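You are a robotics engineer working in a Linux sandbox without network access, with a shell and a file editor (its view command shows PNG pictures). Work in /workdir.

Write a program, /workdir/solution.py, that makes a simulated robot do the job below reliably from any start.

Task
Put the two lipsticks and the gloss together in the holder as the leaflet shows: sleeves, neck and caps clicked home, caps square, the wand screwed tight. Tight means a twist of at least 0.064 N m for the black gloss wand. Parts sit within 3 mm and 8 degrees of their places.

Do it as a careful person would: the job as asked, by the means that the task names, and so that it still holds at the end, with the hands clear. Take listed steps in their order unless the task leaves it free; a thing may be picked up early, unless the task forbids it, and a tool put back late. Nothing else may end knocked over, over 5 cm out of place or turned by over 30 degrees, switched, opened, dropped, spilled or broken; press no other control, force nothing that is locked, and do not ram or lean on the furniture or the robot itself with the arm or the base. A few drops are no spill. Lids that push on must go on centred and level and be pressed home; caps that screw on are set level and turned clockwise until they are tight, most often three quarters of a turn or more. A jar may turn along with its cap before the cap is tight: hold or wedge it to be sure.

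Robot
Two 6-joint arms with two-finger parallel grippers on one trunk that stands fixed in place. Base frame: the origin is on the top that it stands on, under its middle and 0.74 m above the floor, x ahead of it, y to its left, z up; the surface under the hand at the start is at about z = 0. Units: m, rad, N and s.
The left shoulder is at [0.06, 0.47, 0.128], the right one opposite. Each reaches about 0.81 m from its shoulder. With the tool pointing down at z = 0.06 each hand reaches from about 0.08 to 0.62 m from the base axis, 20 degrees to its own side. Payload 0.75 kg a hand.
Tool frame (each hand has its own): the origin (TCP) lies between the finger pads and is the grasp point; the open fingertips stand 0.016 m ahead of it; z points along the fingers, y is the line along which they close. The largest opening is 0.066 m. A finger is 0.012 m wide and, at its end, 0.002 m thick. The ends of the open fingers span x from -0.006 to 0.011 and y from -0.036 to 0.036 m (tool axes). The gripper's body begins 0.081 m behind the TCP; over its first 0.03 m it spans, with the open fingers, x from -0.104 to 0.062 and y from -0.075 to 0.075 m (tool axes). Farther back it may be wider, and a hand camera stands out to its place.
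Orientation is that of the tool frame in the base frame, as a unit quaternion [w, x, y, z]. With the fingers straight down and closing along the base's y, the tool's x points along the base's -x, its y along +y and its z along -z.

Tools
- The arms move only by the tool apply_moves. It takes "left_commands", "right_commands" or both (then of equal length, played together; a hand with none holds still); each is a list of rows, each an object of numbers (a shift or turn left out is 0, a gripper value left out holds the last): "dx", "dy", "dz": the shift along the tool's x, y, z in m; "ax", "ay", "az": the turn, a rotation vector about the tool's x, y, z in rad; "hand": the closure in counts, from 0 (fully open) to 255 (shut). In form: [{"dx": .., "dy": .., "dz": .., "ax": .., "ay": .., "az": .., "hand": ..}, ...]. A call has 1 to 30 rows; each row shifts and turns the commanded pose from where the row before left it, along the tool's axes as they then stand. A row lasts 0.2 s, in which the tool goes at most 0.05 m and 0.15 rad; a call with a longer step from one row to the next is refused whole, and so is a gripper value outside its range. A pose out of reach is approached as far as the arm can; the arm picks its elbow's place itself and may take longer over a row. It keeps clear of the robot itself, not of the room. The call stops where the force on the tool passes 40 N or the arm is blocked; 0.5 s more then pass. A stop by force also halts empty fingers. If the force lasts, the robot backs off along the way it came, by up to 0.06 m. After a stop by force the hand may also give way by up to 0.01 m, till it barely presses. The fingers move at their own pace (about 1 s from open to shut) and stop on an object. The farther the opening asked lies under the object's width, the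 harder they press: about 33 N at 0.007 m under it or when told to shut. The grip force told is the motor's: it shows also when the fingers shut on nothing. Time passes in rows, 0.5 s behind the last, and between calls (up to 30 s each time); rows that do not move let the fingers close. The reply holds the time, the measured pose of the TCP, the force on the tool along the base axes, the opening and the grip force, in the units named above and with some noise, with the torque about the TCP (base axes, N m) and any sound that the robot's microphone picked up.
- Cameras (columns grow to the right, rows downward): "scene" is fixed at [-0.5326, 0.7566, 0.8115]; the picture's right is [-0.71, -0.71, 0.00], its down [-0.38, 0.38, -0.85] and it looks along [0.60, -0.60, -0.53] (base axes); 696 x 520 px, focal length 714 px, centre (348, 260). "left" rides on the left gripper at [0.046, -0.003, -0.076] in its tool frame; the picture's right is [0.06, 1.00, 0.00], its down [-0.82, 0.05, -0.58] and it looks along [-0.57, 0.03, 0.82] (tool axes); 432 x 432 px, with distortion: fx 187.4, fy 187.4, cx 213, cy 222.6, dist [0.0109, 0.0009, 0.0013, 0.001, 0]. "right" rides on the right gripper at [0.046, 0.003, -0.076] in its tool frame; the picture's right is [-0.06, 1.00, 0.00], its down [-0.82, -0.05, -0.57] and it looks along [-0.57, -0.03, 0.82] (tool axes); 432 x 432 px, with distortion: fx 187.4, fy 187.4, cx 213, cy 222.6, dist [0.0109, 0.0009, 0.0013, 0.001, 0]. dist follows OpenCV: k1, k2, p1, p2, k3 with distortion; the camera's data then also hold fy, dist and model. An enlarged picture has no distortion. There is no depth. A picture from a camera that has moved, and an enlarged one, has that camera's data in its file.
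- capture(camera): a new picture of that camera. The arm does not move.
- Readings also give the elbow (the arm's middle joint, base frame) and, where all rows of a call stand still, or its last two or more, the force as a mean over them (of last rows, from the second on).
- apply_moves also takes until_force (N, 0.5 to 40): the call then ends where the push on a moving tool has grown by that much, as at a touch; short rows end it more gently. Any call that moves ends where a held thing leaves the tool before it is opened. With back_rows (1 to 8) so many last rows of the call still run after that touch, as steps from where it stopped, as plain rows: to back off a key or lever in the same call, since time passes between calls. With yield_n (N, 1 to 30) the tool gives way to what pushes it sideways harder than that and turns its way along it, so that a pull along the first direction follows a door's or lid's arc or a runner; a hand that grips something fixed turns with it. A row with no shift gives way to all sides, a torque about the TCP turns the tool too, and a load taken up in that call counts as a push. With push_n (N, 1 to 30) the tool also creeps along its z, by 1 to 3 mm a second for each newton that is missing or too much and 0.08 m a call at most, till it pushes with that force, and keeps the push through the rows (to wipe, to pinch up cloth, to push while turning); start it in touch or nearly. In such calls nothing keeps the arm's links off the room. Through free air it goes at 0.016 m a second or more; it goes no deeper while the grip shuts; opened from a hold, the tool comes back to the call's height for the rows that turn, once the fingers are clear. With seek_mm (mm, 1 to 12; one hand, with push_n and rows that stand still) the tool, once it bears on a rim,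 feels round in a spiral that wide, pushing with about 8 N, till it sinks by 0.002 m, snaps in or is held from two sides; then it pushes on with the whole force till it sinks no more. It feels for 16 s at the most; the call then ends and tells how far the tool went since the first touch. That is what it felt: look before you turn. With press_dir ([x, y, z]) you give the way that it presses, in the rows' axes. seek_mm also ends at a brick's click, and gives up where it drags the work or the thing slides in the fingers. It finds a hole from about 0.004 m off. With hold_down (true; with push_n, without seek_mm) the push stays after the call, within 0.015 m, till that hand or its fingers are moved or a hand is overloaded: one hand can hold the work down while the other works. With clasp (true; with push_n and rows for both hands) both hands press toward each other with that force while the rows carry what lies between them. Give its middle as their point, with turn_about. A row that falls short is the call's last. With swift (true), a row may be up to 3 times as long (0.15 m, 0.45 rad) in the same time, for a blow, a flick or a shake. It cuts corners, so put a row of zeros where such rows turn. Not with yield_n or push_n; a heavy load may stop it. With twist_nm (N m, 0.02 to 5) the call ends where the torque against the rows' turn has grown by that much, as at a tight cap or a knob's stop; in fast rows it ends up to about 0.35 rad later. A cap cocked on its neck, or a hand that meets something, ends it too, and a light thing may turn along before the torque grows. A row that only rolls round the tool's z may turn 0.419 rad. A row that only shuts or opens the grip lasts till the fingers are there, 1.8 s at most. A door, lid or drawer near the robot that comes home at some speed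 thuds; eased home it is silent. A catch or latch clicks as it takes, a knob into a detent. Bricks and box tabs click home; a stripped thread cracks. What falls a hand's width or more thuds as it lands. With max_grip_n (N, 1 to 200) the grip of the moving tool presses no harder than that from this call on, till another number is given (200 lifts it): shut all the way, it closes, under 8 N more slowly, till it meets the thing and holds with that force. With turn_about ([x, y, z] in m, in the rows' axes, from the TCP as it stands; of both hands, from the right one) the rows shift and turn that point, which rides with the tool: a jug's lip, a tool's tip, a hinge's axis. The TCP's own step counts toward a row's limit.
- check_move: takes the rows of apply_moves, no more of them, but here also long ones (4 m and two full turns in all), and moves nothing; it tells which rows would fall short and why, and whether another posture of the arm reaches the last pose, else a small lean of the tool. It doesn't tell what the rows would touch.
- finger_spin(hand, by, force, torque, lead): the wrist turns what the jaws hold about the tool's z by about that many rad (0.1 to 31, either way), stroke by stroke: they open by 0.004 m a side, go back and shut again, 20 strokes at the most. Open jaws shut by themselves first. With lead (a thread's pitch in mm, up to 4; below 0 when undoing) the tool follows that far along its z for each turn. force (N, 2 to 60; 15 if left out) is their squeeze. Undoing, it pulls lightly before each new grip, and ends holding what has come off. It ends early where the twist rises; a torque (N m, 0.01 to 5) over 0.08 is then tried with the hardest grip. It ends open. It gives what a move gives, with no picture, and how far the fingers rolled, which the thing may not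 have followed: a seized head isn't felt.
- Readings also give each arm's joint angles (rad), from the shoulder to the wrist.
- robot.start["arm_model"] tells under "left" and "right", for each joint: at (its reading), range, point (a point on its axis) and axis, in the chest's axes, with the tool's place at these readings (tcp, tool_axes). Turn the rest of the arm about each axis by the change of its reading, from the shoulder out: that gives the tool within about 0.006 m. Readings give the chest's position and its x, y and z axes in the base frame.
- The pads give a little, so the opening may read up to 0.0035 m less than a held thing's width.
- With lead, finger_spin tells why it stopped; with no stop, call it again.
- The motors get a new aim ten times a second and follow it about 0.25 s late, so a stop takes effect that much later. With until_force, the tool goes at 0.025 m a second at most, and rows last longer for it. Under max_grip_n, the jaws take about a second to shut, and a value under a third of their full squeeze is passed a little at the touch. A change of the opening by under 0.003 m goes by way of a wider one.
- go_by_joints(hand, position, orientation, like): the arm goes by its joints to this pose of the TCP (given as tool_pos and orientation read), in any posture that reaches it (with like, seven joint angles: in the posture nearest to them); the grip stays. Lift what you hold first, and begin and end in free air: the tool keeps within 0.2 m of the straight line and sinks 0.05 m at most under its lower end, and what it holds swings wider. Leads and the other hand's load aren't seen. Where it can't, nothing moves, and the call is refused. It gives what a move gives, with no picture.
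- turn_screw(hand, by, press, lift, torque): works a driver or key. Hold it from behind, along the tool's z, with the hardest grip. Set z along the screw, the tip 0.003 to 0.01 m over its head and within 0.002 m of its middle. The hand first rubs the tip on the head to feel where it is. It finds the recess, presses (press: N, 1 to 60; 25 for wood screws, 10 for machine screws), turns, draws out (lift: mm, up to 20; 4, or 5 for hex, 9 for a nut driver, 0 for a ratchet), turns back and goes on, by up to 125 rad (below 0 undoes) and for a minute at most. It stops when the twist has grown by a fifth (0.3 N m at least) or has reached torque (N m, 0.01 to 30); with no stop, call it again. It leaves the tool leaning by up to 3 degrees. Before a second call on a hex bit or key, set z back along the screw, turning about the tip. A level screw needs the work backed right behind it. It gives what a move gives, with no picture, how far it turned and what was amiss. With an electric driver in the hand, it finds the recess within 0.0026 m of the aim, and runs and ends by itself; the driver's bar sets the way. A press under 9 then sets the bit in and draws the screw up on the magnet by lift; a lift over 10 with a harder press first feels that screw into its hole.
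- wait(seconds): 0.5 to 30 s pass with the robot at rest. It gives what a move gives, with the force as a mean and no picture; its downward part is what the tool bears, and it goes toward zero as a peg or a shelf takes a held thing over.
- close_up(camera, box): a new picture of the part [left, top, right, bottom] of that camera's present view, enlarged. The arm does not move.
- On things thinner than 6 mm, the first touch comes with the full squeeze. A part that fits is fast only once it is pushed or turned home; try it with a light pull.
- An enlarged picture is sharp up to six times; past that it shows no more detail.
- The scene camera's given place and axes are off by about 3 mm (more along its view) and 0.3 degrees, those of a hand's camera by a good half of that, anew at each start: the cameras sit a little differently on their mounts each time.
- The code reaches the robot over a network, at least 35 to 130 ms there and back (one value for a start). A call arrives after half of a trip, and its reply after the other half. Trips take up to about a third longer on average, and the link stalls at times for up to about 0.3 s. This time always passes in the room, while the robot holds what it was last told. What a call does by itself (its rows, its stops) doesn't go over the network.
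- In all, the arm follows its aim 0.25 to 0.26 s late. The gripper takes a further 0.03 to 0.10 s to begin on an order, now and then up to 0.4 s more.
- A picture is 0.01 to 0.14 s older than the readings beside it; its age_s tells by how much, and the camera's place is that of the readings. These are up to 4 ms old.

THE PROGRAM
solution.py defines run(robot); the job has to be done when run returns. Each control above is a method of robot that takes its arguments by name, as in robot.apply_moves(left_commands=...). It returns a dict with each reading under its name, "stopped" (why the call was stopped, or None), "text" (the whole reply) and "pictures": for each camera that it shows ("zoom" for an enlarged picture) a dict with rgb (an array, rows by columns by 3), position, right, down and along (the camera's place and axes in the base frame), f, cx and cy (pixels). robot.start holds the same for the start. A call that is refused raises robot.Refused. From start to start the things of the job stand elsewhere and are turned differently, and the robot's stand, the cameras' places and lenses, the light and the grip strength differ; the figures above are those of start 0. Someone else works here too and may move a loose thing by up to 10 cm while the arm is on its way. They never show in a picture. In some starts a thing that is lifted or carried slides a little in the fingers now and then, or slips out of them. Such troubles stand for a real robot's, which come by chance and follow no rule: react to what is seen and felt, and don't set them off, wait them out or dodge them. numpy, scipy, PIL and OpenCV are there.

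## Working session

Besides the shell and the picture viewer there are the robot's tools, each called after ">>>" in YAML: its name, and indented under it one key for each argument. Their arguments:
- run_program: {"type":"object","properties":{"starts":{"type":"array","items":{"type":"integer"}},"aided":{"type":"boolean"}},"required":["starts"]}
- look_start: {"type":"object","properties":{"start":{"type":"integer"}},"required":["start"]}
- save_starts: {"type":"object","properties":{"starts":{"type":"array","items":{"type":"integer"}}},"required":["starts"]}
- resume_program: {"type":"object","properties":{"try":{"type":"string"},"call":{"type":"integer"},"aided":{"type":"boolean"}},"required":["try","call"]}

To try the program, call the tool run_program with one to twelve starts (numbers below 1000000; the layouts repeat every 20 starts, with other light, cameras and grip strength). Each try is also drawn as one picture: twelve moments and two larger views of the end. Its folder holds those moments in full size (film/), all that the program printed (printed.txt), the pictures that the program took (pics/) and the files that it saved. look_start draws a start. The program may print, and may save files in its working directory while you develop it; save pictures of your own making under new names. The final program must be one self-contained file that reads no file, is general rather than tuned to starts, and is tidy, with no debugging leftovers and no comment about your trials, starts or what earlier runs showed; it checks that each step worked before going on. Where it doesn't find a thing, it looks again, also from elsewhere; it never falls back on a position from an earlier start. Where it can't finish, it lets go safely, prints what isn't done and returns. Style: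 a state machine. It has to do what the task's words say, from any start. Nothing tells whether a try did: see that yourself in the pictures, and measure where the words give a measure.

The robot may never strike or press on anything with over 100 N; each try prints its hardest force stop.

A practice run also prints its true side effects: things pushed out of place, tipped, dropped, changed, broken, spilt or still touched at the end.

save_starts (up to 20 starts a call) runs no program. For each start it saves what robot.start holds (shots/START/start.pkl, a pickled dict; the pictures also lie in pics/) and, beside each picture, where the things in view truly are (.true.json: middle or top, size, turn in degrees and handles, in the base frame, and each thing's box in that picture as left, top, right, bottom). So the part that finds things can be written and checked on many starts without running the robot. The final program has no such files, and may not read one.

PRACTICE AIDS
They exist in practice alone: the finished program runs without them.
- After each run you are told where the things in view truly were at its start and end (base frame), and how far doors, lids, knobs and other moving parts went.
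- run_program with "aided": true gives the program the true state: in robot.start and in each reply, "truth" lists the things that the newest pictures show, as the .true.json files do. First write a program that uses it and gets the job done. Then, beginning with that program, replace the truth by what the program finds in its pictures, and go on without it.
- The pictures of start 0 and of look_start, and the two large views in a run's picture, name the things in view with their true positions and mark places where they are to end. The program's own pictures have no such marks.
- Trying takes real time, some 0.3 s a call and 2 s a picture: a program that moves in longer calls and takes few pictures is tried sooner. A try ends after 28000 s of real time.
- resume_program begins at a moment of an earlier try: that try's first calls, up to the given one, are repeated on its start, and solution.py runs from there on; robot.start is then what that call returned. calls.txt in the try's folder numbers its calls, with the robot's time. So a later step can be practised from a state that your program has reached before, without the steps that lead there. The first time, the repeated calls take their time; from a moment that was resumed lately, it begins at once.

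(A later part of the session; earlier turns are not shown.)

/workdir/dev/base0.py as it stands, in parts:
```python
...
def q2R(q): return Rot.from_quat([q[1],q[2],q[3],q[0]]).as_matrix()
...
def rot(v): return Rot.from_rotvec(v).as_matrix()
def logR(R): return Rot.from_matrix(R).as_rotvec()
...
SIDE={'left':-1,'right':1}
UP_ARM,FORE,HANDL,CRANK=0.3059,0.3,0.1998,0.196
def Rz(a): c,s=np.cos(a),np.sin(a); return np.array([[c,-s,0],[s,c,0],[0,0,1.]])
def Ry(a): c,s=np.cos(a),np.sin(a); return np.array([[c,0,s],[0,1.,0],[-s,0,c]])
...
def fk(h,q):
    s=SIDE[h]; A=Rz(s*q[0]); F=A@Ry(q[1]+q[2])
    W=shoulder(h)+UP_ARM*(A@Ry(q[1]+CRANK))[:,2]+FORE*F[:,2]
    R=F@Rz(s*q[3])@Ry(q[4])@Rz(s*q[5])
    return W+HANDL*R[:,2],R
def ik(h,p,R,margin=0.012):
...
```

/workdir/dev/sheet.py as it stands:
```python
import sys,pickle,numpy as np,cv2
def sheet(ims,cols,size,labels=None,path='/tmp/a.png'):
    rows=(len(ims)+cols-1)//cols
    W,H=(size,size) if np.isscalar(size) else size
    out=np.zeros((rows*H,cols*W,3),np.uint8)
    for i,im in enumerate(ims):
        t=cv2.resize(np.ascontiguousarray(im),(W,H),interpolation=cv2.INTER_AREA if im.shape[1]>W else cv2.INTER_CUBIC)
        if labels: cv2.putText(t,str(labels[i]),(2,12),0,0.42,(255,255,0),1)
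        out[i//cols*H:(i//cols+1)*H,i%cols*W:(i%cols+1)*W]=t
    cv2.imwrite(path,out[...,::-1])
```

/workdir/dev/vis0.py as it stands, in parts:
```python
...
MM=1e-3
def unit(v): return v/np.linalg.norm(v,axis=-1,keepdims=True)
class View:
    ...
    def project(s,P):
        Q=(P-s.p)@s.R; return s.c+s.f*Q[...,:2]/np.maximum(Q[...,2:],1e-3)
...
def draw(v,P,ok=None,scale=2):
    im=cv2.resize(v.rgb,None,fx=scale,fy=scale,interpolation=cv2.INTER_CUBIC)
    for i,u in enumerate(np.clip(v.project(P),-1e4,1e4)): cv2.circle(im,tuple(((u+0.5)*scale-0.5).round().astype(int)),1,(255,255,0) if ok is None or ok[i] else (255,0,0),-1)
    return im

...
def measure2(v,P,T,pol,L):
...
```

View /tmp/a.png

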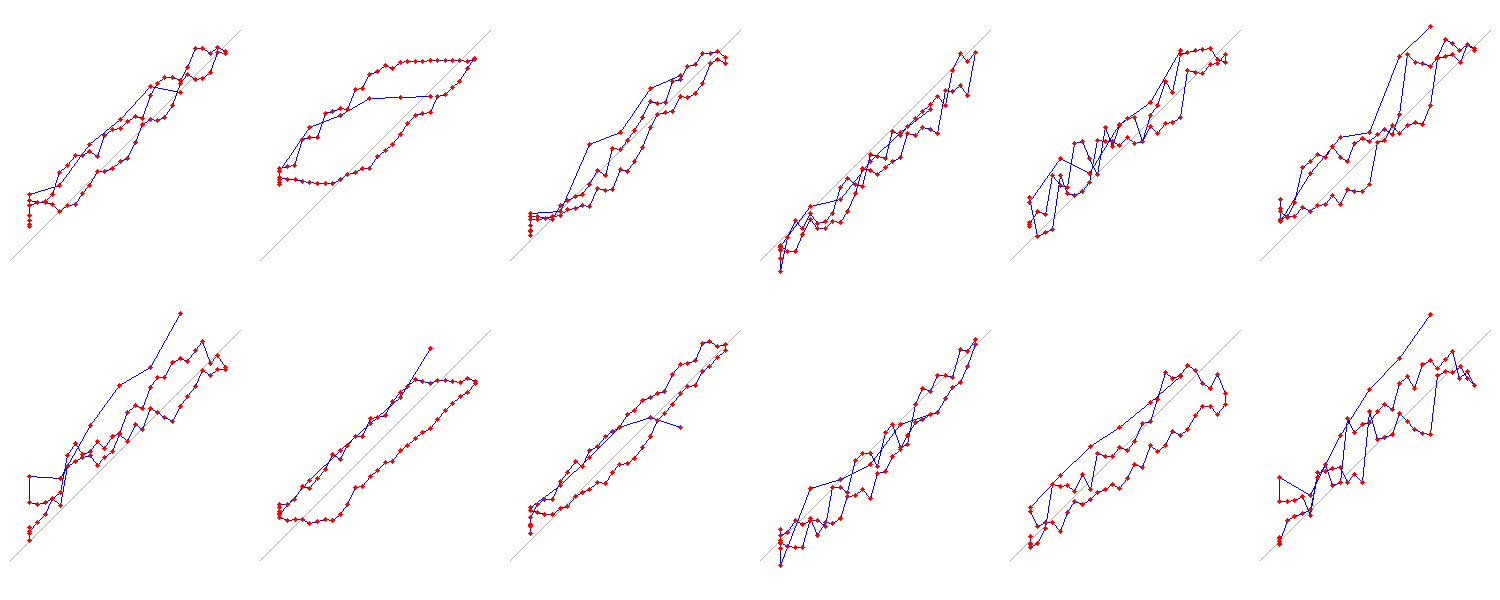

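View /tmp/b.png

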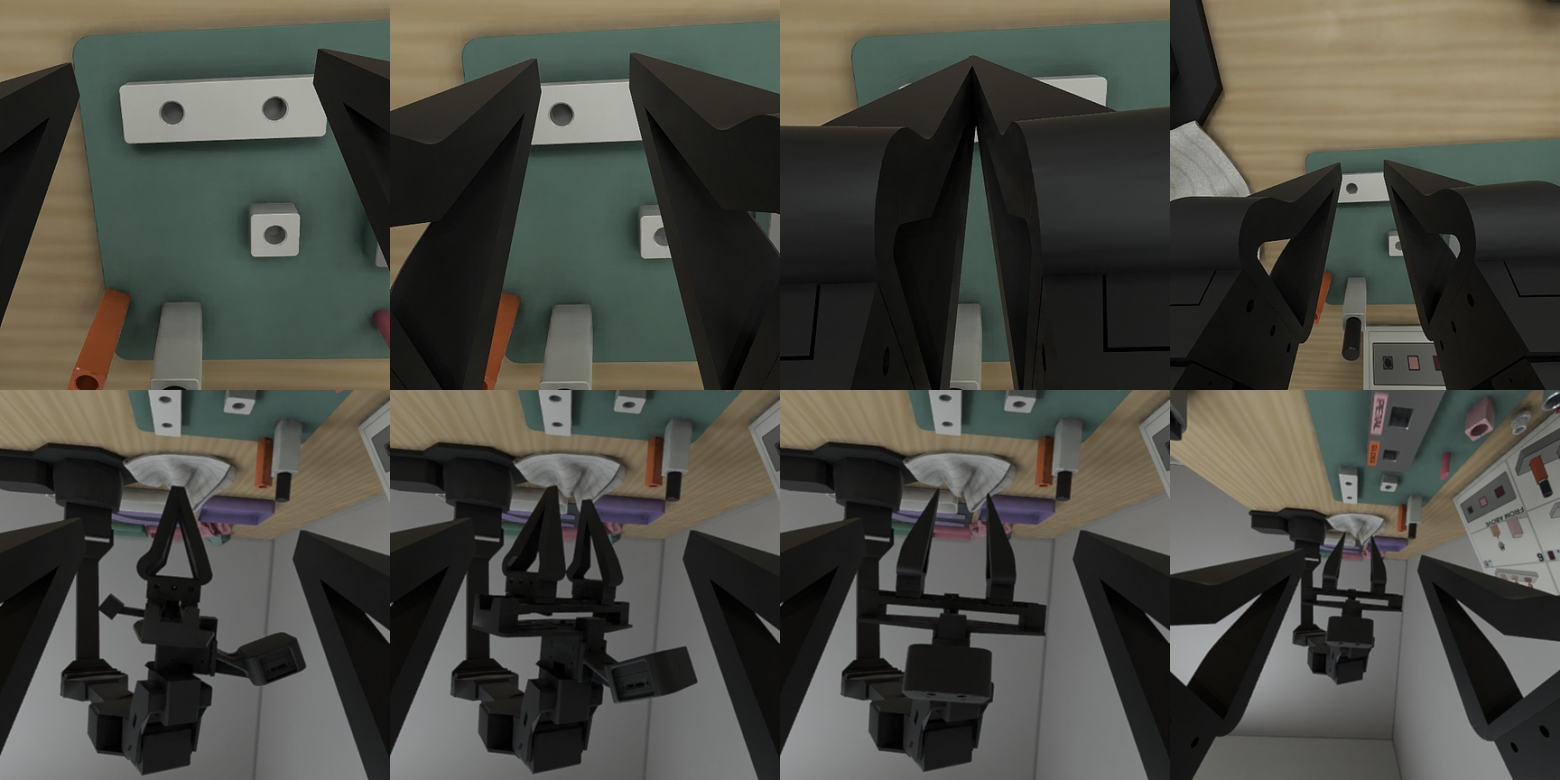

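```bash
cd /workdir/dev && cat > an4.py <<'EOF'
from vis0 import *
def jac(h,q):
    p,R=fk(h,q); return np.array([np.r_[(fk(h,q+1e-5*e)[0]-p),logR(fk(h,q+1e-5*e)[1]@R.T)]/1e-5 for e in np.eye(6)]).T
def grav(h,q):
    def U(q):
        s=SIDE[h]; A=Rz(s*q[0]); e=UP_ARM*(A@Ry(q[1]+CRANK))[:,2]; f=(A@Ry(q[1]+q[2]))[:,2]; p,R=fk(h,q)
        return 9.8*(0.84*0.7*e[2]+0.6*(e+0.17*f)[2]+0.9*(p+R@[-0.01,0,-0.125])[2])
    return np.array([-(U(q+1e-4*np.eye(6)[i])-U(q))/1e-4 for i in range(6)])
for s in (2,9,28):
  for h in('left','right'):
    L=[l for l in pickle.load(open(f'../runs/005_start{s}/log.pkl','rb')) if l['cam']==h]
    E=[];S=[];G=[];T=[]
    for a,l in zip(L,L[1:]):
        p0,R0=a['cmd'][h]; p,R=l['cmd'][h]; qc=ik(h,p,R,0); qb=ik(h,p0+(p-p0)*0.9,R0@rot(logR(R0.T@R)*0.9),0)
        q=ik(h,l['read'][h+'_tool_pos'],q2R(l['read'][h+'_orientation']),0)
        E.append(q-qc); S.append(qc-qb); G.append(grav(h,q)); T.append(jac(h,q).T@np.r_[l['read'][h+'_ft_force'],l['read'][h+'_ft_torque']])
    E,S,G,T=map(np.array,(E,S,G,T)); line=''
    for j in range(6):
        ok=abs(S[:,j])>0.004; sg=np.sign(S[ok,j]); g=G[ok,j]
        A=np.c_[sg,g,sg*abs(g)] if j in(1,2) else np.c_[sg,g] if j in (3,4) else sg[:,None]
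        x=np.linalg.lstsq(A,np.degrees(E[ok,j]),rcond=None)[0]
        A2=np.c_[E[:,j],G[:,j]] if j in(1,2,3,4) else E[:,j:j+1]
        k=np.linalg.lstsq(A2,T[:,j],rcond=None)[0]
        if s==9: print(s,h,j,'deg:',np.round(x,2),'res %.2f'%np.std(A@x-np.degrees(E[ok,j])),'| K',np.round(k,2),'res %.2f'%np.std(A2@k-T[:,j]),'tau rms %.2f'%T[:,j].std(),'g',G[:,j].min().round(1),G[:,j].max().round(1))
        else: line+=str(np.round(x,2))+' K%.0f '%k[0]
    if line: print(s,h,line)
L=pickle.load(open('../runs/006_start9/log.pkl','rb'))
a=[cv2.resize((255*(L[i]['pic']['rgb']/255.)**0.5).astype('u1')[y:y+h,x:x+w],None,fx=k,fy=k,interpolation=cv2.INTER_CUBIC) for i,x,y,w,h,k in((14,100,90,200,200,3),(18,120,90,200,200,3))]
cv2.imwrite('/tmp/a.png',np.hstack(a)[...,::-1])
for i in (14,18):
    l=L[i]; v=View(l['pic']); p=np.array(l['read']['right_tool_pos']); print(v.project(p),((p-v.p)@v.R)[2],v.f,l['read']['right_width'],(p-v.p))
EOF
python3 an4.py
```

```text
2 left [-0.15] K58 [-0.46  0.2  -0.1 ] K-15 [ 4.97  0.08 -1.45] K303 [-0.15  0.32] K11 [-0.24 -0.1 ] K-216 [-0.11] K3 
2 right [-0.2] K92 [-0.96  0.2  -0.01] K-17 [ 1.66  0.15 -0.55] K222 [-0.09  0.84] K0 [-0.26 -1.21] K-78 [-0.31] K3 
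9 left 0 deg: [-0.22] res 0.14 | K [68.51] res 0.32 tau rms 0.43 g -0.0 -0.0
9 left 1 deg: [-0.85  0.19 -0.02] res 0.22 | K [-24.52   0.2 ] res 0.86 tau rms 1.04 g 3.4 8.9
9 left 2 deg: [ 1.51  0.08 -0.5 ] res 0.41 | K [246.17  -0.17] res 2.84 tau rms 3.62 g 3.4 3.8
9 left 3 deg: [-0.16  0.52] res 0.13 | K [-24.47   0.47] res 0.18 tau rms 0.19 g -0.2 0.3
9 left 4 deg: [-0.15 -0.38] res 0.27 | K [-111.86   -3.1 ] res 2.33 tau rms 2.41 g -0.2 0.2
9 left 5 deg: [-0.27] res 0.18 | K [3.1] res 0.03 tau rms 0.04 g -0.0 0.0
9 right 0 deg: [-0.15] res 0.11 | K [76.97] res 0.43 tau rms 0.50 g -0.0 -0.0
9 right 1 deg: [-0.54  0.18 -0.06] res 0.47 | K [-27.68   0.19] res 0.85 tau rms 1.04 g 4.6 8.7
9 right 2 deg: [ 0.93  0.17 -0.35] res 0.26 | K [349.07  -0.93] res 2.10 tau rms 3.42 g 3.4 3.9
9 right 3 deg: [-0.16  0.22] res 0.12 | K [-0.7   0.47] res 0.15 tau rms 0.16 g -0.2 0.3
9 right 4 deg: [-0.37 -0.51] res 0.25 | K [-140.89   -2.  ] res 2.14 tau rms 2.37 g -0.2 0.3
9 right 5 deg: [-0.18] res 0.17 | K [3.83] res 0.02 tau rms 0.03 g -0.0 0.0
28 left [-0.13] K49 [-0.14  0.18 -0.14] K-54 [-3.44  0.15  0.83] K312 [-0.18 -0.16] K-11 [-0.28 -1.49] K-198 [-0.25] K5 
28 right [-0.18] K20 [ 0.31  0.2  -0.2 ] K-39 [ 0.3   0.08 -0.22] K347 [-0.13  0.94] K-8 [-0.22 -0.27] K-307 [-0.22] K4 
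[204.2629 163.2955] 0.27056750893983894 353.4 0.04 [ 0.0023 -0.2712 -0.048 ]
[205.597  159.5653] 0.2709968330068954 353.4 0.04 [ 0.0029 -0.2717 -0.0506]
```

View /tmp/a.png

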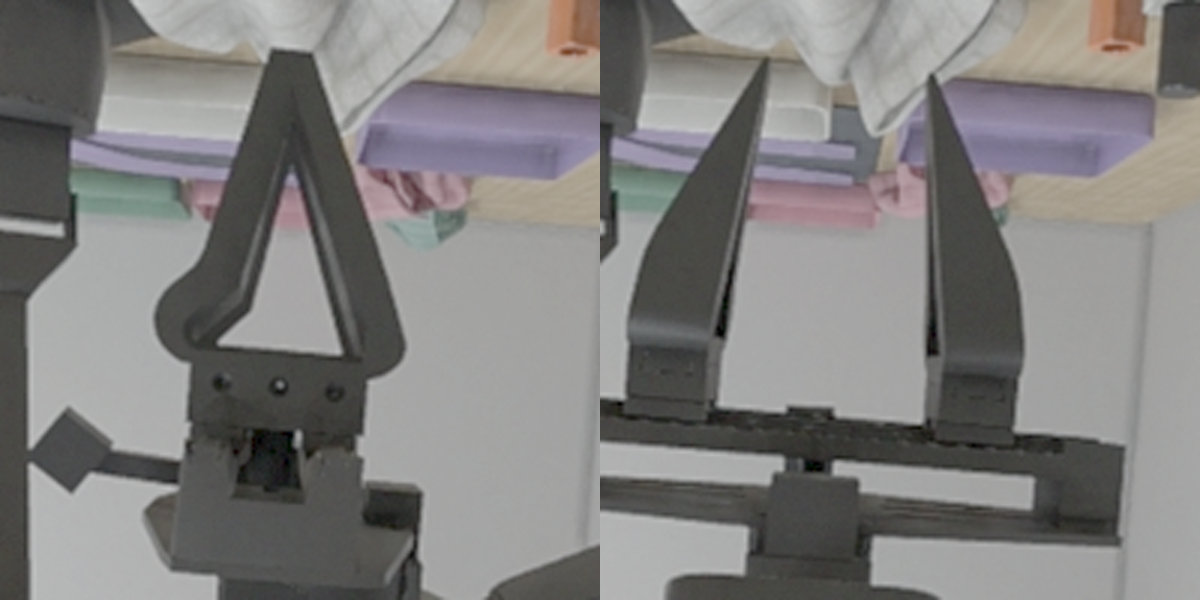

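```bash
cd /workdir/dev && cat > an5.py <<'EOF'
from vis0 import *
from scipy.optimize import least_squares
# finger silhouette lines in the tool frame; y measured outward from half the opening
def lines(x,w):
    xn,xf,zt,y0,th,sn,so,sf,si=x; P=[];T=[]
    for sg in(1,-1):
        near=np.array([xn,sg*(w/2+y0+th),zt]); dn=np.array([sn,sg*so,-1.])
        far=np.array([xf,sg*(w/2+y0),zt]); df=np.array([-sf,sg*si,-1.])
        for s in np.linspace(2,24,12)*MM: P.append(near+s*dn); T.append(-sg*unit(dn))
        for s in np.linspace(2,45,16)*MM: P.append(far+s*df); T.append(sg*unit(df))
        for t in np.linspace(0.2,0.8,5): P.append([xn+(xf-xn)*t,sg*(w/2+y0),zt]); T.append([-sg,0,0])
    return np.array(P),np.array(T,float)
data=[]
def add(pic,r,h,group):
    if 'dist' in pic:
        K=np.array([[pic['f'],0,pic['cx']-.5],[0,pic['f'],pic['cy']-.5],[0,0,1]]); pic=dict(pic,rgb=cv2.undistort(pic['rgb'],K,np.array(pic['dist'])))
    v=View(pic); tp=np.array(r[h+'_tool_pos']); tR=q2R(r[h+'_orientation'])
    v.p=tR.T@(v.p-tp); v.R=tR.T@v.R; v.g=cv2.GaussianBlur(v.rgb.astype('f')/128,(0,0),0.6); v.hid=np.zeros(v.g.shape[:2],'u1')
    data.append((v,v.p.copy(),r[h+'_width'],group))
L=pickle.load(open('../runs/006_start9/log.pkl','rb'))
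for i in (1,3,5,7,9,11): add(L[i]['pic'],L[i]['read'],'right',19)
for s in range(20):
    d=pickle.load(open(f'../shots/{s}/start.pkl','rb'))
    for k,h in enumerate(('left','right')): add(d['pictures'][h],d,h,2*s+k)
x=np.array([4.5*MM,-4.5*MM,16*MM,0,1*MM,0.37,0.42,0.37,0.06]); off=np.zeros((40,3))
for Lr in (14,10,8,5,4,3,3):
    M=[]
    for v,p,w,g in data:
        v.p=p+off[g]; P,T=lines(x,w); M.append(measure2(v,P,T,np.tile([-.3,-.3,-.3],(len(P),1)),Lr))
    def res(z):
        o=[z[9:]/0.0015]
        for (v,p,w,g),(m,n,ok) in zip(data,M):
            v.p=p+z[9:].reshape(40,3)[g]; o.append(((m-v.project(lines(z[:9],w)[0]))*n).sum(1)[ok]/0.7)
        return np.concatenate(o+[(z[:9]-x)/np.r_[[0.003]*5,[0.1]*4]])
    z=least_squares(res,np.r_[x,off.ravel()],loss='soft_l1',x_scale=np.r_[[0.001]*5,[0.03]*4,[0.001]*120],max_nfev=6).x; x=z[:9]; off=z[9:].reshape(40,3)
    print(Lr,x[:5]*1e3,x[5:],off.std(0)*1e3,off[19]*1e3,np.std(res(z)[120:])*.7)
sheet([draw(data[i][0],lines(x,data[i][2])[0]) for i in (0,3,5)],3,500)
print(off[::2].mean(0),off[1::2].mean(0))
EOF
python3 an5.py
```

```text
14 [ 6.3403 -2.9786 16.7796  0.2128  1.2024] [0.348  0.4179 0.3412 0.1046] [0.2562 0.3668 0.0815] [ 0.0598  1.407  -0.3445] 3.5028552966493733
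10 [ 7.0473 -2.2356 17.0873  0.3035  1.2809] [0.2852 0.4109 0.3416 0.0916] [0.5417 0.6216 0.2151] [-0.5396  0.1833 -1.0447] 1.9678035974237955
8 [ 8.0185 -1.9271 16.74    0.2591  1.9664] [0.2107 0.4058 0.3406 0.0883] [1.264  1.1149 1.2735] [-0.236   0.2736 -2.3248] 1.000938300434782
5 [ 8.3963 -1.3039 15.9813 -0.0471  2.48  ] [0.2066 0.423  0.3595 0.0995] [1.3263 1.1166 1.8613] [-0.0965  0.4394 -2.3032] 0.6041573686202283
4 [ 8.462  -1.2868 15.962  -0.0451  2.3228] [0.2018 0.4371 0.3601 0.0997] [1.3279 1.1172 1.8639] [-0.0819  0.4412 -2.3354] 0.44999912884000987
3 [ 8.4852 -1.2797 15.953  -0.0463  2.2607] [0.2005 0.4411 0.3602 0.0998] [1.3276 1.1185 1.8614] [-0.079   0.4412 -2.3435] 0.3920952436457427
3 [ 8.4844 -1.2775 15.9516 -0.0467  2.2664] [0.2005 0.4411 0.3603 0.0998] [1.3275 1.1183 1.861 ] [-0.0783  0.4412 -2.3431] 0.38855466848616094
[0.     0.0004 0.0009] [ 0.0002  0.0001 -0.0008]
```

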